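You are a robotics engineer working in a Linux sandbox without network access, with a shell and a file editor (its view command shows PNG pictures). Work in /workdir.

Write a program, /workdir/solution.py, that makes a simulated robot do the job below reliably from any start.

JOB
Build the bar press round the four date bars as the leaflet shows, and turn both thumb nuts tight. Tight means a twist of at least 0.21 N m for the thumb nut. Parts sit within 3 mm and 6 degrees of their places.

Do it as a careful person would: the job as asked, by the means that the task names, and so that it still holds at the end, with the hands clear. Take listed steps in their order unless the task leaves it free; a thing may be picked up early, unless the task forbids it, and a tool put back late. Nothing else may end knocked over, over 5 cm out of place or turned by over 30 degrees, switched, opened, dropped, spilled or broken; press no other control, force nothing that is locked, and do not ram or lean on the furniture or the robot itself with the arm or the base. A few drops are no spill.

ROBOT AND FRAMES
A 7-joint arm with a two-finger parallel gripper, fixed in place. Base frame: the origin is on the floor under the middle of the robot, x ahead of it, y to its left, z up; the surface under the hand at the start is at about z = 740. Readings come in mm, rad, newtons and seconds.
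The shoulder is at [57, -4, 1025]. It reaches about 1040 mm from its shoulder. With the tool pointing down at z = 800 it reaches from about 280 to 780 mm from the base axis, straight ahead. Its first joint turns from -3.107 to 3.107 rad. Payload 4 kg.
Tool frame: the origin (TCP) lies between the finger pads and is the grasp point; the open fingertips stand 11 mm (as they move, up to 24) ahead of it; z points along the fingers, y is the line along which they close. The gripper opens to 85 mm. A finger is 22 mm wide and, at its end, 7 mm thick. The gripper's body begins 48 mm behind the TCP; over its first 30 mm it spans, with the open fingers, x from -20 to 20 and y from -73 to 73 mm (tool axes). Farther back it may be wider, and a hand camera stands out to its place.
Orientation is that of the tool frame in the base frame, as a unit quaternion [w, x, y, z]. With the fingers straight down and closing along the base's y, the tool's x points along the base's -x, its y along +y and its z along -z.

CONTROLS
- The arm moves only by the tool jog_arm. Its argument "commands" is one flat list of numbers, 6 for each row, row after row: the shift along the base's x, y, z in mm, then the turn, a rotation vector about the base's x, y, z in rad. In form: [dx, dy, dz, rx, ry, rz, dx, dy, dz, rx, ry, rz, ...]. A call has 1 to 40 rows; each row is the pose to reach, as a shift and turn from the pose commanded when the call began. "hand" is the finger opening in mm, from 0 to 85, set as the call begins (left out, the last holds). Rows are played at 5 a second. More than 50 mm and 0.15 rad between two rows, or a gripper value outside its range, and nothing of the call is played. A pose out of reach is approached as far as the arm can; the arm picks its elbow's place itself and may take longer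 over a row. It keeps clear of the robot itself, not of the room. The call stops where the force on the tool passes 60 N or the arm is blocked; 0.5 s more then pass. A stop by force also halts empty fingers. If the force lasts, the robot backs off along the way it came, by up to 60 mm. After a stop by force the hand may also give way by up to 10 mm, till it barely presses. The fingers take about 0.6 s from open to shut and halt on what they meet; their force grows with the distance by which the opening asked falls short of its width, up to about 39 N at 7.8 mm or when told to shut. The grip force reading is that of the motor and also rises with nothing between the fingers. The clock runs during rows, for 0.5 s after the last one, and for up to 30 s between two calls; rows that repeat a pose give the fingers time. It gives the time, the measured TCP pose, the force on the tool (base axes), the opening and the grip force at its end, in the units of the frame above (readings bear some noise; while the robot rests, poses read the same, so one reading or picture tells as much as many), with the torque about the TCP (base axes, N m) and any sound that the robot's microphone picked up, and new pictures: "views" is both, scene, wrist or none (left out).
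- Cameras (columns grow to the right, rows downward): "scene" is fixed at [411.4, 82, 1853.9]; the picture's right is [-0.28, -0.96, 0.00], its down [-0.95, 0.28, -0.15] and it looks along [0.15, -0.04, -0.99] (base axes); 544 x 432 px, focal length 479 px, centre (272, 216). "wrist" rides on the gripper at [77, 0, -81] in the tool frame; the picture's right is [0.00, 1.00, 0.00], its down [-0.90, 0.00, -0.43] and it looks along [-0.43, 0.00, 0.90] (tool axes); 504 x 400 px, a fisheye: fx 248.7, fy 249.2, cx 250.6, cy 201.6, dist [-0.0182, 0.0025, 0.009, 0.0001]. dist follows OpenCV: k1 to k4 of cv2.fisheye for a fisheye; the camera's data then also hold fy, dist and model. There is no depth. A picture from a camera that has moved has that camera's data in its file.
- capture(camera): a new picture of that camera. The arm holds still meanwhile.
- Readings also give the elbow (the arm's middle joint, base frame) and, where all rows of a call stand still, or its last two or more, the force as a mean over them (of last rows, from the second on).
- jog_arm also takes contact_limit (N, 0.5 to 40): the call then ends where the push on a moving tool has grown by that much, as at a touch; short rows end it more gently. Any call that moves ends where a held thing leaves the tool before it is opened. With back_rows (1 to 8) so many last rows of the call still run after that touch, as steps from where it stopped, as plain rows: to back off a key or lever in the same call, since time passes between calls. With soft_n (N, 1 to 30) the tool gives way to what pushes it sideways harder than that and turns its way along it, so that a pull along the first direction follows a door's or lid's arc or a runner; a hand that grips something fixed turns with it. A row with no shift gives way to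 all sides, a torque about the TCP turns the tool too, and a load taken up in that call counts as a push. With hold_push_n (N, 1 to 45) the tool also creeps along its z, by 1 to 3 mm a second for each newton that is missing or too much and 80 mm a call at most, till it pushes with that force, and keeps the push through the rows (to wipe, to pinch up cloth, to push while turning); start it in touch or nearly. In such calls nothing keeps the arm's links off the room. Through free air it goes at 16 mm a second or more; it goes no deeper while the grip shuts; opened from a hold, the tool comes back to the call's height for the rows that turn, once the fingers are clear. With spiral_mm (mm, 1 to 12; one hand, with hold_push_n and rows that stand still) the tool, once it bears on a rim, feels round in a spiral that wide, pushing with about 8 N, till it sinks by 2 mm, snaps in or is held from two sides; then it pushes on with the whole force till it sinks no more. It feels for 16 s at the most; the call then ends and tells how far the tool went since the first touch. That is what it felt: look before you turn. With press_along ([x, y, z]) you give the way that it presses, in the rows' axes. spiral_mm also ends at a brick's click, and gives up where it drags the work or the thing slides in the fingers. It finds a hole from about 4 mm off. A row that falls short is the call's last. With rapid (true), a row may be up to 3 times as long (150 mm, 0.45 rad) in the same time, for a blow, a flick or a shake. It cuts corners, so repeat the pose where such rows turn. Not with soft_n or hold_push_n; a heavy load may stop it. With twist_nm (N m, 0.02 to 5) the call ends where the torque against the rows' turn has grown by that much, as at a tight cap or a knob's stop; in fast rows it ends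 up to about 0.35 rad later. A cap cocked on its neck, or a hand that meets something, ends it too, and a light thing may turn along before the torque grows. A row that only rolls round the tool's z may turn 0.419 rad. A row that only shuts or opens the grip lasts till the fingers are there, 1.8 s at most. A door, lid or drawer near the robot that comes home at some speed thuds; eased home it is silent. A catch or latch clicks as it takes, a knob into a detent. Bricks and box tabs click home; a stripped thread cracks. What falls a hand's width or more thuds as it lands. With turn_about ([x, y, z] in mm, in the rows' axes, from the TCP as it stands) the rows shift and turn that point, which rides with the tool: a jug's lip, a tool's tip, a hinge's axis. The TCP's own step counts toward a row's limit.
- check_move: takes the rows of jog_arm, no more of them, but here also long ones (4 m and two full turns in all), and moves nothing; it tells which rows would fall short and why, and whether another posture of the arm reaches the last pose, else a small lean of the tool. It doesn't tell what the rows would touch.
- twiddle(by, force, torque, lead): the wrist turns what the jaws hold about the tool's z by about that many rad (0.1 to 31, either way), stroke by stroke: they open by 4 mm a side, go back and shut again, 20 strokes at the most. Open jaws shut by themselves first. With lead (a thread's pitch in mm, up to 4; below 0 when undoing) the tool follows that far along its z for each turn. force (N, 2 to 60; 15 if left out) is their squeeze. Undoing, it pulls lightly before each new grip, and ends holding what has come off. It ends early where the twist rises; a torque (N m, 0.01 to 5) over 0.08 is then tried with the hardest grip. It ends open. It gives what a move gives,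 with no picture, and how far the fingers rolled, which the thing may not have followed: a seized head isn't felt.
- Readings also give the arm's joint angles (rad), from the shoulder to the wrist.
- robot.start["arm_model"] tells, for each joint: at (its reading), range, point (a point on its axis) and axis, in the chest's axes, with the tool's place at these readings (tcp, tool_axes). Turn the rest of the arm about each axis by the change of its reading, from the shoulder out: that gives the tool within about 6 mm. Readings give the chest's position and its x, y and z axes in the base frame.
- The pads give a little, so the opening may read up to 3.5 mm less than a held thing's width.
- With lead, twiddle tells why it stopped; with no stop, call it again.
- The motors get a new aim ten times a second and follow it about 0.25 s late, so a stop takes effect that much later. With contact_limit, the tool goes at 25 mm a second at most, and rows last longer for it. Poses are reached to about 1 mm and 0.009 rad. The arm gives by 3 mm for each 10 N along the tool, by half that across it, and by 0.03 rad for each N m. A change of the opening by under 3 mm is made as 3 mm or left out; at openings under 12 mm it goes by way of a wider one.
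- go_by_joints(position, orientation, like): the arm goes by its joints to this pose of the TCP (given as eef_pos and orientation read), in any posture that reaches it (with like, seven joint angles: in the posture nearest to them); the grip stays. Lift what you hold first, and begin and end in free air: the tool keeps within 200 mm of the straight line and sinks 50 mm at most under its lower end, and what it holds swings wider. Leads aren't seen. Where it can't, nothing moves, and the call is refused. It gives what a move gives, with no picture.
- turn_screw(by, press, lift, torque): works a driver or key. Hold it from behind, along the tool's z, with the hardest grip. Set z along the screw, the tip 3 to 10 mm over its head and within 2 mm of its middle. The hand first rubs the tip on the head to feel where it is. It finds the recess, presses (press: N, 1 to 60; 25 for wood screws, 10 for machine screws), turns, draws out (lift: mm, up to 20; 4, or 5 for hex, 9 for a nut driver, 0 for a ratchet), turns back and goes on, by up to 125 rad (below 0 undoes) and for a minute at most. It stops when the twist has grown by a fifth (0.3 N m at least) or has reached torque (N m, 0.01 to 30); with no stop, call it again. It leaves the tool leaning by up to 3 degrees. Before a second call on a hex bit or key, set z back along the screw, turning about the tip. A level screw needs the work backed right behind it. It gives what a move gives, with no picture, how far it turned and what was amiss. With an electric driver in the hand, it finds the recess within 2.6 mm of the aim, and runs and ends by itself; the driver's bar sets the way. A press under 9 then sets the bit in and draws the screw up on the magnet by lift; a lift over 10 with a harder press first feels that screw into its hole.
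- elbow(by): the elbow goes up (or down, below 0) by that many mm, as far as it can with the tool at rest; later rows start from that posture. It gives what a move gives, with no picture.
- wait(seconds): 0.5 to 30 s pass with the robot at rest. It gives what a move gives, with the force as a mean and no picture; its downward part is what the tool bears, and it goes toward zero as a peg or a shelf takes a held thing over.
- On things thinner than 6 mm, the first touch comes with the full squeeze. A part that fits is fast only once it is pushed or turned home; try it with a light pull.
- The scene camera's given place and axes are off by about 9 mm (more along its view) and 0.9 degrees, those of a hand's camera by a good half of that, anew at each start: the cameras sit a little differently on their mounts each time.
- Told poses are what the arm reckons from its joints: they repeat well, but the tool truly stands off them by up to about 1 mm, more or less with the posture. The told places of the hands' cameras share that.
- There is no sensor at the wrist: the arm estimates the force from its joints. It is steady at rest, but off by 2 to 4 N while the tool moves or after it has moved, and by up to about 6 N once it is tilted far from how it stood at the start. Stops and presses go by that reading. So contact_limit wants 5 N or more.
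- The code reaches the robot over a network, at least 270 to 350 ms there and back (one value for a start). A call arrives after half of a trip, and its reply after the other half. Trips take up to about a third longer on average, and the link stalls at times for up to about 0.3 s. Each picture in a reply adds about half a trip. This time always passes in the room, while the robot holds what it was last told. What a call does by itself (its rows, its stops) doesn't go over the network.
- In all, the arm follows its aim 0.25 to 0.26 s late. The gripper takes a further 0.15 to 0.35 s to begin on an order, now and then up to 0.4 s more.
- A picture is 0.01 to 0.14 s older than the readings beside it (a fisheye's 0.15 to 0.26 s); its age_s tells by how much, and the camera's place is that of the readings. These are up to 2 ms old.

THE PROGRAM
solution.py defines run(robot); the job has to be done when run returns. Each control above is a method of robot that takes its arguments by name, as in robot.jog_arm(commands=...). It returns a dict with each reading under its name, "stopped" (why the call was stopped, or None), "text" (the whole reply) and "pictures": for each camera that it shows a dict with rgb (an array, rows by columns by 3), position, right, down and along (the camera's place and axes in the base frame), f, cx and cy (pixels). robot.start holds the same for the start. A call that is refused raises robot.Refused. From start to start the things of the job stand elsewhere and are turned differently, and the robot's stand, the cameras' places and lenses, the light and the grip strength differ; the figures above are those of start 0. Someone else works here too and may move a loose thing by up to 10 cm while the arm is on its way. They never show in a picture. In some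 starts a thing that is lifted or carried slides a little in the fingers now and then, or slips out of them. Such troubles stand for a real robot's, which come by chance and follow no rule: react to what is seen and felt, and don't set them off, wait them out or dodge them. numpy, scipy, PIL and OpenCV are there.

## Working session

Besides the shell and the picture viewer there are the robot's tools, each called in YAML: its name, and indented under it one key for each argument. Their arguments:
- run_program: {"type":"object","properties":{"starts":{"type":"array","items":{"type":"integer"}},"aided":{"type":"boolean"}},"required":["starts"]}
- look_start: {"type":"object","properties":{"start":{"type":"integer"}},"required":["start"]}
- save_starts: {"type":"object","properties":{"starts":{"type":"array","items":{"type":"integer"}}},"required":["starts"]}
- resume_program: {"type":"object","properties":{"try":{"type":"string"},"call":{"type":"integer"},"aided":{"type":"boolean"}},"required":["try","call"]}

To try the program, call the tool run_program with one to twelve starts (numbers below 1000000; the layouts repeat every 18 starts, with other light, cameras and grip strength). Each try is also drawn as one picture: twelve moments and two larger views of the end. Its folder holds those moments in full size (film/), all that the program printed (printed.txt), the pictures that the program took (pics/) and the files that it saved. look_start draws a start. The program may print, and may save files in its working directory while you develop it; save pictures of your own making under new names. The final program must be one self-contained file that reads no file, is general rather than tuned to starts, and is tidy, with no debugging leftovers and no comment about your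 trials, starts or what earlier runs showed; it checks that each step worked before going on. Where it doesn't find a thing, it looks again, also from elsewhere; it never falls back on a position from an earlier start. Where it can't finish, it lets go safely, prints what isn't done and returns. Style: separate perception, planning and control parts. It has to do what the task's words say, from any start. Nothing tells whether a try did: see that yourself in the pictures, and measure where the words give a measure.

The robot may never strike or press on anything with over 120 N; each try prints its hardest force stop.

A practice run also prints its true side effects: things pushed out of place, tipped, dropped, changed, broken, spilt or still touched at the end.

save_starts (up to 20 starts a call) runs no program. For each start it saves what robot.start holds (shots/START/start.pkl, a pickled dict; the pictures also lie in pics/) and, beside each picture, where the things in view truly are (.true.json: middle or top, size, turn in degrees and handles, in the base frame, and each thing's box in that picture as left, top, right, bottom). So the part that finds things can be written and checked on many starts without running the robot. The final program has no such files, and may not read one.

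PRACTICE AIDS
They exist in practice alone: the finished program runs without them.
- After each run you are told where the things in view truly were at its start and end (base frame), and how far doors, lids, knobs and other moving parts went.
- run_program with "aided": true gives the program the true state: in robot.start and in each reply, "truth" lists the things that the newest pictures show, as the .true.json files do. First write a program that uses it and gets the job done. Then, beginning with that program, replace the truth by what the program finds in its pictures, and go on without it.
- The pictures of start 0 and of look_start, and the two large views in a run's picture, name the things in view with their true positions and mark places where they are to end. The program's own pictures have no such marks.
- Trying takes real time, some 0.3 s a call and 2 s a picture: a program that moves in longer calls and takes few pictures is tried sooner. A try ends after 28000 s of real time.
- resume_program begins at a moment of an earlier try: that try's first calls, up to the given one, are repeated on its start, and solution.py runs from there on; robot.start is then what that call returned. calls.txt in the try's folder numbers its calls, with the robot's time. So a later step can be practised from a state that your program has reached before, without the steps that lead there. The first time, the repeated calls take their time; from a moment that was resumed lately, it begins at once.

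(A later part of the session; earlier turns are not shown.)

```bash
cd /workdir; ls; wc -l src/*.py dev/*.py; cat mk.sh; cat src/10_geometry.py src/20_models.py
```

```text
dev
mk.sh
mont.py
pics
pr.sh
runs
shots
solution.py
src
start0
tmp
   131 src/10_geometry.py
   159 src/20_models.py
   103 src/30_camera.py
   158 src/31_fit.py
   266 src/32_find.py
   320 src/40_plan.py
    99 src/50_arm.py
   349 src/60_job.py
     8 dev/c1.py
     9 dev/c2.py
     8 dev/c3.py
    18 dev/c4.py
    11 dev/c5.py
    13 dev/c6.py
    16 dev/c7.py
    12 dev/c8.py
    68 dev/dbg.py
   106 dev/dims.py
    92 dev/dv.py
    30 dev/e1.py
    30 dev/e2.py
    32 dev/e3.py
    26 dev/e4.py
    28 dev/e5.py
    21 dev/e6.py
    43 dev/explib.py
    41 dev/h.py
    20 dev/k1.py
    40 dev/k2.py
    17 dev/k3.py
    11 dev/m1.py
     9 dev/t1.py
    15 dev/t2.py
    11 dev/t3.py
    16 dev/t4.py
    15 dev/t5.py
  2351 total
#!/bin/bash
cd /workdir; cat src/[0-8]*.py > solution.py; [ "$1" = final ] || cat dev/dbg.py >> solution.py; python3 -c "import solution"; wc -l solution.py
"""Builds the bar press round four date bars and turns both thumb nuts tight.

The file has five parts: geometry, models of the things, perception (hand camera only), planning and
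control. Lengths are in mm and angles in rad. A "place" is a 4x4 matrix from a thing's frame to the
robot's base frame.
"""
import functools
import itertools
from dataclasses import dataclass, field, replace

import cv2
import numpy as np
from scipy import ndimage
from scipy.optimize import linprog
from scipy.spatial.transform import Rotation

# ======================================================================================================
# Geometry
# ======================================================================================================

X, Y, Z = np.eye(3)
DEG = np.pi / 180


def pose(position=(0, 0, 0), turn=(0, 0, 0)):
    """A place from a position and a rotation vector or matrix."""
    turn = np.asarray(turn, float)
    place = np.eye(4)
    place[:3, :3] = turn if turn.ndim == 2 else cv2.Rodrigues(turn)[0]
    place[:3, 3] = position
    return place


def inverse(place):
    return pose(-place[:3, :3].T @ place[:3, 3], place[:3, :3].T)


def apply(place, points):
    return np.asarray(points, float) @ place[:3, :3].T + place[:3, 3]


def shifted(place, by):
    return pose(by) @ place


def nudged(place, pivot, step):
    """The place after a shift step[:3] and a turn step[3:], both given in the pivot's frame."""
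    return pivot @ pose(step[:3], step[3:6]) @ inverse(pivot) @ place


def rotation_vector(place):
    return Rotation.from_matrix(place[:3, :3]).as_rotvec()


def tilt(place):
    """The angle between the frame's z axis and the vertical."""
    return np.arccos(np.clip(place[2, 2], -1, 1))


def heading(vector):
    return np.arctan2(vector[1], vector[0])


def wrap(angle):
    return (angle + np.pi) % (2 * np.pi) - np.pi


def unit(vectors):
    return vectors / (np.linalg.norm(vectors, axis=-1, keepdims=True) + 1e-12)


def turn_between(a, b):
    """The rotation vector that takes the unit vector a to b by the shortest way."""
    axis = np.cross(a, b)
    return unit(axis) * np.arctan2(np.linalg.norm(axis), a @ b)


def ramp(value, zero, one):
    return np.clip((value - zero) / (one - zero), 0, 1)


@dataclass
class Solid:
    """A box, or a cylinder along z, round the origin of its place."""
    place: np.ndarray
    half: np.ndarray
    round: bool = False

    def moved(self, place, grow=0.0):
        return Solid(place @ self.place, self.half + grow, self.round)

    def distance(self, points):
        """The points' distances from the surface, below zero inside."""
        local = np.abs((points - self.place[:3, 3]) @ self.place[:3, :3])
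        if self.round:
            beyond = np.stack([np.hypot(local[:, 0], local[:, 1]) - self.half[0], local[:, 2] - self.half[2]], 1)
        else:
            beyond = local - self.half
        return np.linalg.norm(np.maximum(beyond, 0), axis=1) + np.minimum(beyond.max(1), 0)

    def hides(self, eye, points):
        """Which of the points it hides from the eye."""
        start = (eye - self.place[:3, 3]) @ self.place[:3, :3]
        rays = (points - eye) @ self.place[:3, :3] + 1e-9
        low, high = (-self.half - start) / rays, (self.half - start) / rays
        enter, leave = np.minimum(low, high).max(1), np.maximum(low, high).min(1)
        if self.round:
            square = (rays[:, :2] ** 2).sum(1)
            nearest = -(rays[:, :2] @ start[:2]) / square
            chord = np.sqrt(np.maximum(nearest ** 2 - (start[:2] @ start[:2] - self.half[0] ** 2) / square, 0))
            enter, leave = np.maximum(enter, nearest - chord), np.minimum(leave, nearest + chord)
        return np.maximum(enter, 0) < np.minimum(leave, 1)

    def surface(self, spacing):
        """Points that cover its surface."""
        counts = np.ceil(2 * self.half / spacing).astype(int) + 1
        grid = np.stack(np.meshgrid(*[np.linspace(-1, 1, n) for n in counts]), -1).reshape(-1, 3)
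        grid = grid[np.abs(grid).max(1) > 0.999]
        if self.round:
            grid[:, :2] = unit(grid[:, :2]) * np.abs(grid[:, :2]).max(1, keepdims=True)
        return apply(self.place, grid * self.half)


def box(length, width, bottom, top, x=0.0, y=0.0):
    return Solid(pose((x, y, (bottom + top) / 2)), np.array([length, width, top - bottom]) / 2)


def post(diameter, bottom, top, x=0.0, y=0.0):
    return Solid(pose((x, y, (bottom + top) / 2)), np.array([diameter, diameter, top - bottom]) / 2, True)


# ======================================================================================================
# Models of the things and of the hand
# ======================================================================================================

@dataclass
class Edges:
    """Points on edges, with the edge's direction and the normals of the two faces that meet there."""
    points: np.ndarray
    along: np.ndarray
    first: np.ndarray
    second: np.ndarray
    smooth: np.ndarray  # lines on a round face, which only show where they form its outline

    def __getitem__(self, which):
        return Edges(*[column[which] for column in vars(self).values()])

    def moved(self, place):
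        turn = place[:3, :3].T
        return Edges(apply(place, self.points), self.along @ turn, self.first @ turn, self.second @ turn, self.smooth)


def stations(half, spacing):
    count = max(2, round(2 * half / spacing))
    return ((np.arange(count) + 0.5) / count * 2 - 1) * half


def circle(count, start=0.0):
    angles = (np.arange(count) + start) * 2 * np.pi / count
    return np.stack([np.cos(angles), np.sin(angles), 0 * angles], 1)


def rim(centre, radius, face, spacing, hole=False):
    for out in circle(max(12, round(2 * np.pi * radius / spacing))):
        yield centre + radius * out, np.cross(Z, out), face, -out if hole else out, False


def edges_of(solid, spacing):
    centre, half = solid.place[:3, 3], solid.half
    if solid.round:
        for face in (Z, -Z):
            yield from rim(centre + face * half[2], half[0], face, spacing)
        for out, before, after in zip(circle(32), circle(32, -0.5), circle(32, 0.5)):
            for height in stations(half[2], spacing):
                yield centre + half[0] * out + height * Z, Z, before, after, True
        return
    for along, one, two in ((X, Y, Z), (Y, X, Z), (Z, X, Y)):
        for first, second in itertools.product((one, -one), (two, -two)):
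            for station in stations(half @ along, spacing):
                yield centre + (first + second) * half + station * along, along, first, second, False


@dataclass(eq=False)
class Shape:
    """A kind of thing. Its origin is under its middle, x runs along it and z is up as it is built in."""
    name: str
    colour: str
    solids: list
    holes: tuple = ()  # x and diameter of holes that run through along z
    spacing: float = 4.0
    turns: int = 2  # in how many turns about z it looks the same

    def __post_init__(self):
        corners = np.array([s.place[:3, 3] + side * s.half for s in self.solids for side in (-1, 1)])
        self.size = np.ptp(corners, axis=0)
        self.span = np.linalg.norm(self.size)
        self.centre = Z * self.size[2] / 2
        self.skin = np.vstack([solid.surface(self.spacing) for solid in self.solids])
        rows = [row for solid in self.solids for row in edges_of(solid, self.spacing)]
        edges = Edges(*map(np.array, zip(*rows)))
        filled = sum(self.contains(edges.points + 0.2 * (a * edges.first + b * edges.second))
                     for a, b in ((1, 1), (1, -1), (-1, 1)))
        rows = [row for row, count in zip(rows, filled) if row[4] or count in (0, 2)]
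        for (x, diameter), (height, face) in itertools.product(self.holes, ((self.size[2], Z), (0, -Z))):
            rows += rim(x * X + height * Z, diameter / 2, face, 1.5, hole=True)
        self.edges = Edges(*map(np.array, zip(*rows)))

    def contains(self, points):
        return np.any([solid.distance(points) < 0 for solid in self.solids], axis=0).astype(int)

    def equals(self, place):
        """The places in which it looks the same as in this one."""
        return [place @ pose(turn=Z * 2 * np.pi * k / self.turns) for k in range(self.turns)]

    def resting(self, turn):
        """Its place when it lies on z = 0 with its middle over the origin, turned so."""
        place = pose(turn=turn) @ pose(-self.centre)
        return shifted(place, -Z * apply(place, self.skin)[:, 2].min())


TABLE_Z = 740.0
STUD_X, STUD_TOP = 108.0, 102.0
PIN_X, PIN_Y = 85.0, 48.0
BASE_TOP = 10.0
GROOVES = (0.0, -35.0, 35.0, -70.0, 70.0)
CELLS = (-17.5, 17.5, -52.5, 52.5)
RACK_SLOTS = (-88.0, -44.0, 0.0, 44.0, 88.0)

MAT = Shape("mat", "grey", [box(307, 248, 0, 8)], spacing=12)
RACK = Shape("rack", "wood", [box(219, 108, 0, 10)], spacing=8)
BASE = Shape("base", "grey",
             [box(250, 125, 0, BASE_TOP)]
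             + [post(8, BASE_TOP, STUD_TOP, x) for x in (-STUD_X, STUD_X)]
             + [post(5.6, BASE_TOP, 23, x, y) for x in (-PIN_X, PIN_X) for y in (-PIN_Y, PIN_Y)], spacing=5)
WALL = Shape("wall", "wood",
             [box(190, 11, 0, 28, y=-2.5)]
             + [box(29.8, 5, 0, 28, x, 5.5) for x in CELLS] + [box(22.4, 5, 0, 28, x, 5.5) for x in (-83.8, 83.8)],
             holes=((-PIN_X, 6.8), (PIN_X, 6.8)), turns=1)
PLATE = Shape("plate", "white", [box(88, 4, 0, 32)])
BAR = Shape("bar", "brown", [box(75, 27, 0, 20)], spacing=3)
BLOCK = Shape("block", "brown", [box(78, 29, 0, 12), box(44, 18, 12, 34)], spacing=3)
BEAM = Shape("beam", "grey", [box(244, 28, 0, 14)], holes=((-STUD_X, 10), (STUD_X, 10)), spacing=5)
SPACER = Shape("spacer", "black", [post(22, 0, 12)], holes=((0, 9.4),), spacing=2, turns=24)
NUT = Shape("nut", "brass", [post(16, 0, 5), post(29.5, 5, 16)], holes=((0, 8.7),), spacing=2, turns=24)
PARTS = {WALL: 2, PLATE: 5, BAR: 4, BLOCK: 4, BEAM: 1, SPACER: 2, NUT: 2}
ONE_WAY_UP = (BLOCK, NUT)


@dataclass(eq=False)
class Thing:
    shape: Shape
    place: np.ndarray
    score: float = 0.0  # how well the pictures bear it out, from 0 to 1

    @property
    def centre(self):
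        return apply(self.place, self.shape.centre)

    def solids(self, grow=0.0):
        return [solid.moved(self.place, grow) for solid in self.shape.solids]


def finger_reach(gap):
    """How far the fingertips stand ahead of the TCP."""
    return 24.3 - 57.15 * (1 - np.sqrt(1 - (gap / 114.3 - 0.1) ** 2))


def link(start, end, width, thickness):
    """A link of a finger between two joints, which are given as y and z in the tool's frame."""
    start, end = np.array([0, *start]), np.array([0, *end])
    return Solid(pose((start + end) / 2, X * np.arctan2(end[2] - start[2], end[1] - start[1])),
                 np.array([width, np.linalg.norm(end - start) + thickness, thickness]) / 2)


def gripper(gap):
    """The fingers and the palm in the tool's frame."""
    tip, inner = finger_reach(gap), gap / 2
    solids = [box(40, 84, -80, -50)]
    for side in (-1, 1):
        knuckle = (side * (inner + 25.5), tip - 51.3)
        solids += [box(22, 7.6, tip - 38, tip, y=side * (inner + 3.8)),
                   link((side * (inner + 7.5), tip - 42), knuckle, 27, 11),
                   link(knuckle, (side * (55.5 + 0.08 * gap), -64 - 0.28 * gap), 27, 11),
                   link((side * 13, -77.5), (side * (inner + 7.5), tip - 44.4), 39, 12)]
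    return solids


WRIST = [post(88, -330, -80), box(65, 80, -130, -66, x=72)]
```

```bash
cd /workdir; cat src/0*.py src/30_camera.py src/31_fit.py
```

```text
# ======================================================================================================
# Perception: the hand camera
# ======================================================================================================

def tones(light):
    """Log brightness, red against green and green against blue, from linear RGB."""
    red, green, blue = np.moveaxis(np.log(255 * np.maximum(light, 0) ** (1 / 2.2) + 8), -1, 0)
    return np.stack([(red + green + blue) / 3, red - green, green - blue], -1)


def likeness(colour, tone):
    """How much these tones, taken relative to the table's wood, look like the colour: 0 to 1."""
    bright = tone[..., 0]
    warm = 1 + 1.55 * tone[..., 1] + 2.05 * tone[..., 2]  # 0 for grey, 1 for wood
    red = 0.8 * tone[..., 1] - 0.6 * tone[..., 2]
    if colour == "grey":
        return ramp(warm, 0.7, 0.4) * ramp(bright, -1.0, -0.6)
    if colour == "white":
        return ramp(warm, 0.75, 0.45) * ramp(bright, -0.8, 0.25)
    if colour == "black":
        return ramp(warm, 0.7, 0.4) * ramp(bright, -0.3, -0.7)
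    if colour == "brass":
        return ramp(red, -0.05, -0.13)
    if colour == "brown":
        return ramp(red, 0.025, 0.055) * ramp(warm, 0.25, 0.5) * ramp(bright, 0.15, -0.1)
    return ramp(warm, 0.4, 0.65) * ramp(np.abs(red), 0.065, 0.035)


def edge_strength(step):
    """How clear an edge with this step in tone is: 0 to 1."""
    square = (step ** 2) @ np.array([1.0, 2.5, 2.5], np.float32)
    return square / (square + 0.08 ** 2)


def picture_axes(picture):
    return Rotation.from_matrix(np.column_stack([picture[k] for k in ("right", "down", "along")])).as_matrix()


def tool_place(reply):
    return pose(reply["eef_pos"], Rotation.from_quat(np.roll(reply["orientation"], -1)).as_matrix())


class Camera:
    """The hand camera: its lens, its place on the tool, and the tone in which it shows the table."""

    def __init__(self, start):
        self.lens = start["pictures"]["wrist"]
        self.told_mount = inverse(tool_place(start)) @ pose(self.lens["position"], picture_axes(self.lens))
        self.mount = self.told_mount
        self.wood = None

    def balance(self, views):
        """Takes the table's tone from views that mostly show the table."""
        tone = np.vstack([view.sample for view in views])
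        warmth = tone[:, 1] + tone[:, 2]
        warm = tone[warmth > np.percentile(warmth, 98) - 0.2]
        self.wood = np.median(warm, axis=0)

    def pixels(self, points):
        """The pixels of points in the camera's frame."""
        radius = np.hypot(points[..., 0], points[..., 1]) + 1e-9
        angle = np.arctan2(radius, points[..., 2])
        scale = angle * np.polyval([*self.lens["dist"][::-1], 1], angle ** 2) / radius
        return np.stack([self.lens["f"] * scale * points[..., 0] + self.lens["cx"],
                         self.lens["fy"] * scale * points[..., 1] + self.lens["cy"]], -1)


class View:
    """One picture, with the place of the tool that took it."""

    def __init__(self, camera, reply):
        picture = reply["pictures"]["wrist"]
        self.camera = camera
        self.tool = pose(reply["eef_pos"], picture_axes(picture) @ camera.told_mount[:3, :3].T)
        self.hand = [solid.moved(self.tool, 1.0) for solid in gripper(reply["finger_gap"])]
        self.light = cv2.GaussianBlur((picture["rgb"].astype(np.float32) / 255) ** 2.2, (0, 0), 0.5)
        self.sample = tones(self.light[20:220:4, 80:-80:4]).reshape(-1, 3)

    @property
    def eye(self):
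        return self.tool @ self.camera.mount

    def wood(self):
        """The table's tone, as bright as it is in this picture."""
        wood = self.camera.wood
        table = np.abs(self.sample[:, 1:] - wood[1:]).max(1) < 0.04
        bright = np.percentile(self.sample[table, 0], 60) if table.sum() > 200 else wood[0]
        return np.array([bright, wood[1], wood[2]], np.float32)

    def pixels(self, points):
        return self.camera.pixels(apply(inverse(self.eye), points))

    def margin(self, pixels):
        """How far the pixels lie inside the picture and its lens's circle."""
        half = np.array(self.light.shape[1::-1]) / 2
        off = np.abs(pixels - half)
        return np.minimum((half - off).min(-1), 1.03 * half[0] - np.linalg.norm(off, axis=-1))

    def at(self, pixels):
        pixels = pixels.astype(np.float32)
        return cv2.remap(self.light, pixels[..., 0], pixels[..., 1], cv2.INTER_LINEAR, borderMode=cv2.BORDER_REPLICATE)


# ======================================================================================================
# Perception: fitting models to the edges in pictures
# ======================================================================================================

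@dataclass
class Marks:
    """A model's visible edge points in one view, and the picture's edges that lie across each of them."""
    points: np.ndarray
    slopes: np.ndarray  # pixels across the edge for each mm that the point moves
    offsets: np.ndarray  # pixels from the point to each of the picture's edges
    strengths: np.ndarray

    def motion(self, pivot):
        """Pixels across the edges for each unit of a step in the pivot's frame."""
        turn = pivot[:3, :3]
        return np.hstack([self.slopes @ turn, np.cross(self.points - pivot[:3, 3], self.slopes) @ turn])


def visible_edges(view, thing, screens):
    eye = view.eye[:3, 3]
    edges = thing.shape.edges.moved(thing.place)
    first, second = [((eye - edges.points) * face).sum(1) > 0 for face in (edges.first, edges.second)]
    edges = edges[np.where(edges.smooth | (thing.shape is BAR), first ^ second, first | second)]
    edges = edges[view.margin(view.pixels(edges.points)) > 4]
    for solid in thing.solids(-0.4) + view.hand + screens:
        edges = edges[~solid.hides(eye, edges.points)]
    return edges


def in_the_way(view, thing, others):
    """The solids of those other things that can hide a part of this one."""
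    eye = view.eye[:3, 3]

    def cone(some):
        ray = some.centre - eye
        return unit(ray), np.arcsin(min(1, some.shape.span / 2 / np.linalg.norm(ray)))

    axis, angle = cone(thing)
    near = [other for other in others
            if other is not thing and np.arccos(min(1, cone(other)[0] @ axis)) < angle + cone(other)[1]]
    return [solid for other in near for solid in other.solids(-0.4)]


def find_marks(view, thing, others, radius, count):
    """Looks up to radius pixels to both sides of the thing's edges, for the count best edges there."""
    edges = visible_edges(view, thing, in_the_way(view, thing, others))
    if not len(edges.points):
        return Marks(edges.points, edges.points, np.zeros((0, count)), np.zeros((0, count)))
    pixels = view.pixels(edges.points)
    derivative = np.stack([view.pixels(edges.points + 0.1 * axis) - pixels for axis in (X, Y, Z)], -1) / 0.1
    along = unit(np.einsum("nij,nj->ni", derivative, edges.along))
    across = along[:, ::-1] * (-1, 1)
    slopes = np.einsum("nij,ni->nj", derivative, across)
    outward = np.where(((edges.first + edges.second) * slopes).sum(1) < 0, -1, 1)[:, None]
    across, slopes = across * outward, slopes * outward

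    steps = np.arange(-radius - 2, radius + 2.1, 0.5)
    line = pixels[:, None] + steps[:, None] * across[:, None]
    light = sum(view.at(line + side * along[:, None]) for side in (-1.2, 0, 1.2)) / 3
    change = light[:, 2:] - light[:, :-2]
    change = np.linalg.norm(change - 0.5 * change.mean(-1, keepdims=True), axis=-1)
    before, middle, after = change[:, 2:-4], change[:, 3:-3], change[:, 4:-2]
    offsets = steps[4:-4] + np.clip(0.25 * (before - after) / np.minimum(before - 2 * middle + after, -1e-9), -1, 1)

    tone = tones(light) - view.wood()
    colour = likeness(thing.shape.colour, tone)
    inside, outside = colour[:, :-8], colour[:, 8:]
    sight = view.eye[:3, 3] - edges.points
    crease = ((sight * edges.first).sum(1) > 0) & ((sight * edges.second).sum(1) > 0)
    suits = np.where(crease[:, None], 0.15 + 0.425 * (inside + outside), (0.15 + 0.85 * inside) * (1 - 0.35 * outside))
    if thing.shape is BAR:  # a speckle has brown beyond it, the bar's outline has not
        beyond = [likeness("brown", tones(view.at(line + far * across[:, None])) - view.wood()) for far in (4, 6, 8)]
        suits = suits * (1 - 0.7 * np.mean(beyond, axis=0)[:, 4:-4])
    strengths = edge_strength(tone[:, 7:-1] - tone[:, 1:-7]) * suits * ((middle >= before) & (middle > after))
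    best = np.argsort(-strengths, axis=1)[:, :count]
    return Marks(edges.points, slopes, np.take_along_axis(offsets, best, 1), np.take_along_axis(strengths, best, 1))


def agreement(motion, offsets, strengths, steps, width):
    """For each step and mark: the weight of the edge that suits it best, and the way left to that edge."""
    gaps = offsets.astype(np.float32) - (steps @ motion.T).astype(np.float32)[..., None]
    weights = strengths.astype(np.float32) / (1 + (gaps / np.float32(width)) ** 2) ** 2
    best = weights.argmax(-1)[..., None]
    return np.take_along_axis(weights, best, -1)[..., 0], np.take_along_axis(gaps, best, -1)[..., 0]


def best_step(motion, offsets, strengths, spread, so_far, widths, tries):
    """The step that lays most marks onto edges, climbing from many starts within the spread."""
    steps = np.random.default_rng(0).normal(size=(tries, len(spread))) * spread - so_far
    steps[0] = 0
    products = (motion[:, :, None] * motion[:, None]).reshape(len(motion), -1)

    def keep_best(count, width, every=1):
        weights, _ = agreement(motion[::every], offsets[::every], strengths[::every], steps, width)
        return steps[np.argsort((((steps + so_far) / spread) ** 2).sum(1) / 2 - every * weights.sum(1))[:count]]

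    steps = keep_best(32, widths[0], 1 + len(motion) // 120)
    for width in widths:
        for _ in range(3):
            weights, gaps = agreement(motion, offsets, strengths, steps, width)
            weights = weights * 2 / width ** 2
            curvature = (weights @ products).reshape(len(steps), len(spread), -1) + np.diag(spread ** -2.0)
            pull = (weights * gaps) @ motion - (steps + so_far) / spread ** 2
            steps = steps + np.linalg.solve(curvature, pull[..., None])[..., 0]
        steps = keep_best(max(1, len(steps) // 2), width)
    return steps[0]


def spread_of(shift, height, lean, turn):
    """How far a guess may be off: sideways and in height in mm, in lean and about z in degrees."""
    return np.array([shift, shift, height, lean * DEG, lean * DEG, turn * DEG]) + 1e-5


def stacked(marks):
    return np.vstack([m.offsets for m in marks]), np.vstack([m.strengths for m in marks])


def fit(things, views, spread, others=(), pivot=None):
    """Moves the things, as one rigid body, onto the views' edges. Gives them anew, each with its score.

    The spread holds in the pivot's frame, or else in the base's axes about the first thing's centre.
    """
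    pivot = pose(things[0].centre) if pivot is None else pivot
    others = [other for other in others if other not in things]
    scale = max(view.camera.lens["f"] / np.linalg.norm(view.eye[:3, 3] - pivot[:3, 3]) for view in views)
    wide = int(np.clip(2 * scale * max(spread[:3].max(), spread[3:].max() * things[0].shape.size.max() / 2), 4, 24))
    total = np.zeros(6)
    for radius, widths, tries in ((wide, (max(2, wide / 4), 2, 1.3), 1500), (4, (1.5, 1), 1), (2, (1,), 1)):
        moved = [Thing(thing.shape, nudged(thing.place, pivot, total)) for thing in things]
        marks = [find_marks(view, thing, moved + others, radius, 2 + radius // 5) for thing in moved for view in views]
        motion = np.vstack([m.motion(pivot @ pose(total[:3])) for m in marks])
        if len(motion) < 10:
            return moved
        step = best_step(motion, *stacked(marks), spread, total, widths, tries)
        total = total + step
    weights = agreement(motion, *stacked(marks), step[None], 2.0)[0][0]
    ends = np.cumsum([len(m.points) for m in marks])[len(views) - 1::len(views)]
    return [Thing(thing.shape, nudged(thing.place, pivot, total), float(own.sum() / (len(own) + 5)))
            for thing, own in zip(things, np.split(weights, ends))]


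def calibrate(camera, base, views):
    """Finds the camera's true place on the tool, and with it the base's place, from views of the base."""
    plate = Shape("plate of the base", BASE.colour, BASE.solids[:1])
    plate.edges = plate.edges[plate.edges.points[:, 2] > BASE_TOP - 0.1]
    spread = np.concatenate([spread_of(8, 0.5, 0, 2), spread_of(5, 5, 0.5, 0.5)])
    total = np.zeros(12)
    place = base.place
    for radius, widths, tries in ((24, (10, 6, 4), 300), (10, (4, 3, 2), 1), (4, (2, 1), 1), (2, (1,), 1)):
        marks = [find_marks(view, Thing(plate, place), [], radius, 2 + radius // 5) for view in views]
        motion = np.vstack([np.hstack([m.motion(place), -m.motion(view.eye)]) for m, view in zip(marks, views)])
        step = best_step(motion, *stacked(marks), spread, total, widths, tries)
        total = total + step
        place = base.place @ pose(total[:3], total[3:6])
        camera.mount = camera.told_mount @ pose(total[6:9], total[9:])
    return Thing(BASE, place, float(agreement(motion, *stacked(marks), step[None], 2.0)[0].mean()))

cat: 'src/0*.py': No such file or directory
```

```bash
cd /workdir; cat src/32_find.py
```

```text
# ======================================================================================================
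# Perception: finding things
# ======================================================================================================

FOUND = 0.4  # the least score of a thing that is really there


class Chart:
    """A rectangle of the table as seen from straight above, put together from views."""
    CELL = 1.5

    def __init__(self, views, low, high):
        self.views = views
        self.grid = np.stack(np.meshgrid(*[np.arange(a, b, self.CELL) for a, b in zip(low, high)], indexing="ij"), -1)
        self.levels = {}
        self.seen = None

    def tone(self, height):
        """The tones of what lies at this height; the nearer a view, the more it counts."""
        if height not in self.levels:
            points = np.dstack([self.grid, np.full(self.grid.shape[:2], height)])
            total, weights = 0, 1e-9
            for view in self.views:
                pixels = view.pixels(points)
                clear = np.minimum(view.margin(pixels), view.camera.lens["cy"] + 32 - pixels[..., 1])
                weight = ramp(clear, 0, 15) * (300 / np.linalg.norm(points - view.eye[:3, 3], axis=-1)) ** 12
                total = total + weight[..., None] * (tones(view.at(pixels)) - view.wood())
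                weights = weights + weight[..., None]
            self.levels[height] = (total / weights).astype(np.float32)
            self.seen = weights[..., 0] > 1e-6
        return self.levels[height]

    def outlines(self, colour, height, directions):
        """For each direction: where a face of this colour has an edge that looks out that way."""
        def slide(layer, by):
            matrix = np.array([[1, 0, -by[1] / self.CELL], [0, 1, -by[0] / self.CELL]])
            return cv2.warpAffine(layer, matrix, layer.shape[1::-1], borderMode=cv2.BORDER_REPLICATE)

        tone = self.tone(height)
        like = likeness(colour, tone).astype(np.float32)
        maps = []
        for out in directions:
            step = slide(tone, 1.5 * out) - slide(tone, -1.5 * out)
            side = np.cross(Z, out)
            clear = edge_strength(step) * (1 - 0.7 * edge_strength((slide(tone, side) - slide(tone, -side)) / 2))
            maps.append(cv2.dilate(clear * (0.15 + 0.85 * slide(like, -2 * out)) * (1 - 0.35 * slide(like, 3 * out)),
                                   np.ones((3, 3), np.uint8)))
        return maps

    def guesses(self, shape, rest, count):
        """Up to count likely places of a shape that lies so, best first."""
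        edges = shape.edges.moved(rest)
        edges = edges[(edges.first[:, 2] > 0.9) | (edges.second[:, 2] > 0.9)]
        if shape is BASE:
            edges = edges[edges.points[:, 2] < rest[2, 3] + BASE_TOP + 1]
        edges = edges[np.linspace(0, len(edges.points) - 1, min(len(edges.points), 70)).astype(int)]
        heights = np.round(edges.points[:, 2] / 2) * 2
        facing = heading((edges.first + edges.second).T)
        pad = int(shape.span / 2 / self.CELL) + 2
        maps = {height: [np.pad(layer, pad) for layer in self.outlines(shape.colour, height, circle(16))]
                for height in set(heights)}
        rows, columns = self.grid.shape[:2]
        best, angles = np.zeros((rows, columns), np.float32), np.zeros((rows, columns), np.float32)
        for angle in np.arange(0, 2 * np.pi / max(shape.turns, 2), max(5 / shape.size[0], 2 * DEG)):
            cells = np.round(apply(pose(turn=Z * angle), edges.points) / self.CELL).astype(int) + pad
            score = np.zeros_like(best)
            for (row, column, _), height, way in zip(cells, heights, np.round((facing + angle) * 8 / np.pi) % 16):
                score += maps[height][int(way)][row:row + rows, column:column + columns]
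            angles[score > best] = angle
            best = np.maximum(best, score)
        apart = 2 * int(max(shape.size[1] / 2, 8) / self.CELL) + 1
        peaks = np.argwhere((best == cv2.dilate(best, np.ones((apart, apart), np.uint8))) & (best > 0.25 * len(heights)))
        peaks = sorted(map(tuple, peaks), key=lambda peak: -best[peak])[:count]
        return [Thing(shape, pose((*self.grid[peak], 0), Z * angles[peak]) @ rest, best[peak] / len(heights))
                for peak in peaks]


def overlap(one, other):
    """Whether two things would take up the same room."""
    if np.linalg.norm(one.centre - other.centre) > (one.shape.span + other.shape.span) / 2:
        return False
    for a, b in ((one, other), (other, one)):
        core = apply(a.place, a.shape.skin * 0.8 + a.shape.centre * 0.2)
        if np.any([solid.distance(core) < 0 for solid in b.solids(1.0)], axis=0).mean() > 0.1:
            return True
    return False


def right_way_up(thing):
    """The same thing with its z axis up, if it looks the same either way."""
    if thing.shape in ONE_WAY_UP or thing.place[2, 2] > -0.5:
        return thing
    return Thing(thing.shape, thing.place @ pose(2 * thing.shape.centre, Y * np.pi), thing.score)


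def nearest_views(views, thing, count):
    def cost(view):
        pixel = view.pixels(thing.centre)
        hidden = view.margin(pixel) < 10 or pixel[1] > view.camera.lens["cy"] + 40
        return np.linalg.norm(view.eye[:3, 3] - thing.centre) + 1000 * hidden

    return sorted(views, key=cost)[:count]


def speckled(view, thing):
    """Whether the thing's middle shows the speckles of a date bar."""
    grid = np.stack(np.meshgrid(np.arange(-28, 29, 2.0), np.arange(-6, 7, 2.0)), -1)
    points = apply(thing.place, np.dstack([grid, np.full(grid.shape[:2], thing.shape.centre[2])]))
    bright = tones(view.at(view.pixels(points + 5 * Z)))[..., 0]
    return np.median(np.abs(bright[:, 2:] - bright[:, :-2])) > 0.045


def longest_run(flags):
    """The first and last index of the longest run of true flags."""
    labels, _ = ndimage.label(flags)
    run = np.flatnonzero(labels == np.argmax(np.bincount(labels[labels > 0], minlength=2)))
    return run[[0, -1]]


def free_table(chart, covers):
    """The corners of the table's rectangle in front of the leaflet; the covers are things that lie on it."""
    table = likeness("wood", chart.tone(TABLE_Z)) > 0.5
    points = np.dstack([chart.grid, np.full(table.shape, TABLE_Z + 4)]).reshape(-1, 3)
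    covered = np.any([thing.solids(12)[0].distance(points) < 0 for thing in covers], axis=0).reshape(table.shape)
    table = ndimage.maximum_filter((table & chart.seen) | covered, 5)
    right, left = longest_run(table[covered.any(1)].mean(0) > 0.5)
    near, far = longest_run(table[:, right:left].mean(1) > 0.8)
    return chart.grid[near, right] + 3, chart.grid[far, left] - 3


@dataclass
class Scene:
    """What is known of the table."""
    low: np.ndarray  # corners of the free table top
    high: np.ndarray
    mats: list
    base: Thing
    racks: list = field(default_factory=list)
    built: list = field(default_factory=list)
    loose: list = field(default_factory=list)

    @property
    def press(self):
        return [self.base] + self.built

    @property
    def things(self):
        return self.mats + self.racks + self.press + self.loose

    def rack_slots(self):
        return [rack.place @ pose(X * x, Z * np.pi / 2) for rack in self.racks for x in RACK_SLOTS]

    def in_rack(self, thing):
        return thing.shape is PLATE and tilt(thing.place) < 30 * DEG and any(
            np.linalg.norm(thing.centre[:2] - slot[:2, 3]) < 10 for slot in self.rack_slots())

    def ground(self, points, supports):
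        """The height of the table or of the supports under the points."""
        heights = np.full(len(points), TABLE_Z)
        for solid in [thing.solids()[0] for thing in supports]:
            over = solid.distance(points * (1, 1, 0) + Z * solid.place[2, 3]) < 0
            heights[over] = np.maximum(heights[over], solid.place[2, 3] + solid.half[2])
        return heights

    def rested(self, thing):
        """The thing let down onto its lowest face, till its middle can sink no more."""
        up = thing.place[2, :3]
        axis = np.eye(3)[np.argmax(np.abs(up))]
        upright = pose(turn=turn_between(thing.place[:3, :3] @ axis * np.sign(up @ axis), Z)) @ thing.place
        place = shifted(thing.shape.resting(upright[:3, :3]), thing.centre * (1, 1, 0))
        points = apply(place, thing.shape.skin)
        points = points[points[:, 2] < 6]
        heights = self.ground(points, self.mats + [self.base] + ([] if self.in_rack(thing) else self.racks))
        rows = np.column_stack([np.ones(len(points)), points[:, :2] - thing.centre[:2]])
        height, along_x, along_y = linprog([1, 0, 0], -rows, points[:, 2] - heights,
                                           bounds=[(None, None), (-0.5, 0.5), (-0.5, 0.5)]).x
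        lean = turn_between(Z, unit(np.array([-along_x, -along_y, 1])))
        return Thing(thing.shape, nudged(place, pose(thing.centre * (1, 1, 0)), np.array([0, 0, height, *lean])))

    def settle(self, guess, views, shift, others, toppled=False):
        """Fits a loose part. It is taken to rest upright on what is under it unless the pictures speak against that."""
        def merit(thing):
            return thing.score - 0.05 * (tilt(thing.place) > 50 * DEG)

        starts = [guess.place]
        if guess.shape is WALL:
            starts.append(guess.place @ pose(turn=Z * np.pi))
        if toppled:
            middle = guess.place @ pose(guess.shape.centre)
            starts += [nudged(start, middle, np.array([0, 0, 0, quarters * np.pi / 2, 0, 0]))
                       for start in starts for quarters in ((1, 2, 3) if guess.shape in ONE_WAY_UP else (1,))]
        starts = [self.rested(Thing(guess.shape, start)) for start in starts]
        free = max([fit([start], views, spread_of(shift, 4, 7, 5), others)[0] for start in [guess] + starts], key=merit)
        rest = max([fit([start], views, spread_of(shift, 0.3, 0.1, 4), others)[0]
                    for start in starts + [self.rested(free)]], key=merit)
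        return right_way_up(rest if merit(rest) > merit(free) - 0.05 else free)

    def find_loose(self, views):
        """Finds the rack and all parts that are not built in yet."""
        chart = Chart(views, self.low - 30, self.high + 30)
        rest = pose(Z * (TABLE_Z + MAT.size[2]))
        self.racks = [fit([rack], nearest_views(views, rack, 3), spread_of(4, 0.3, 0, 3))[0]
                      for rack in chart.guesses(RACK, rest, 1)]
        wanted = {shape: count - sum(thing.shape is shape for thing in self.built) for shape, count in PARTS.items()}
        found = []
        for shape in [shape for shape, count in wanted.items() if count]:
            guesses = chart.guesses(shape, rest, wanted[shape] + (8 if shape.colour == "brown" else 3))
            if shape is PLATE:
                guesses += [Thing(PLATE, slot) for slot in self.rack_slots()]
            for guess in guesses:
                near = nearest_views(views, guess, 3)
                if (np.all((guess.centre[:2] > self.low - 10) & (guess.centre[:2] < self.high - (20, 0)))
                        and (shape.colour != "brown" or speckled(near[0], guess) == (shape is BAR))):
                    found.append(self.settle(guess, near, 4, self.racks + self.press, shape.colour == "brown"))
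        self.loose = []
        for thing in sorted(found, key=lambda thing: -thing.score - 0.2 * self.in_rack(thing)):
            if (wanted[thing.shape] and thing.score > FOUND
                    and not any(overlap(thing, other) for other in self.built + self.loose)):
                self.loose.append(thing)
                wanted[thing.shape] -= 1

    def follow_press(self, views, spread, others=()):
        """Fits the press, as far as it is built, to the views. Tells whether it is there."""
        fitted = fit(self.press, views, spread, self.loose + list(others))
        if fitted[0].score < FOUND:
            return False
        self.move_press(fitted[0].place)
        return True

    def move_press(self, place):
        change = place @ inverse(self.base.place)
        for thing in self.press:
            thing.place = change @ thing.place

    def find_press(self, views):
        """Finds the press again, wherever it stands. Tells whether it did."""
        chart = Chart(views, self.low, self.high)
        fits = []
        for guess in chart.guesses(BASE, pose(Z * TABLE_Z), 5):
            place = max(BASE.equals(guess.place), key=lambda place: place[:3, 0] @ self.base.place[:3, 0])
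            press = [Thing(thing.shape, place @ inverse(self.base.place) @ thing.place) for thing in self.press]
            fits.append(fit(press, nearest_views(views, guess, 4), spread_of(5, 0.3, 0, 3)))
        fits.append(fit(self.press, nearest_views(views, self.base, 4), spread_of(5, 0.3, 0, 3)))
        base = max(fits, key=lambda press: press[0].score + np.mean([thing.score for thing in press]))[0]
        if base.score > FOUND:
            self.move_press(base.place)
        return base.score > FOUND


def find_scene(views):
    """The table with its mats and the base, or None."""
    chart = Chart(views, (250, -800), (950, 800))
    mats = chart.guesses(MAT, pose(Z * TABLE_Z), 2)
    bases = chart.guesses(BASE, pose(Z * TABLE_Z), 1)
    if len(mats) < 2 or not bases or bases[0].score < 0.6:
        return None
    return Scene(*free_table(chart, mats + bases), mats, bases[0])


def fit_held(shape, grip, view, others, slide):
    """Fits a held part; grip is its place in the tool's frame. The pads leave it three ways to slide."""
    spread = np.array([slide, 0.3, slide, 0.5 * DEG, (1.5 + slide) * DEG, 0.4 * DEG])
    pads = view.tool @ pose(Z * 16)
    return fit([Thing(shape, view.tool @ grip)], [view], spread, others, pads)[0]
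```

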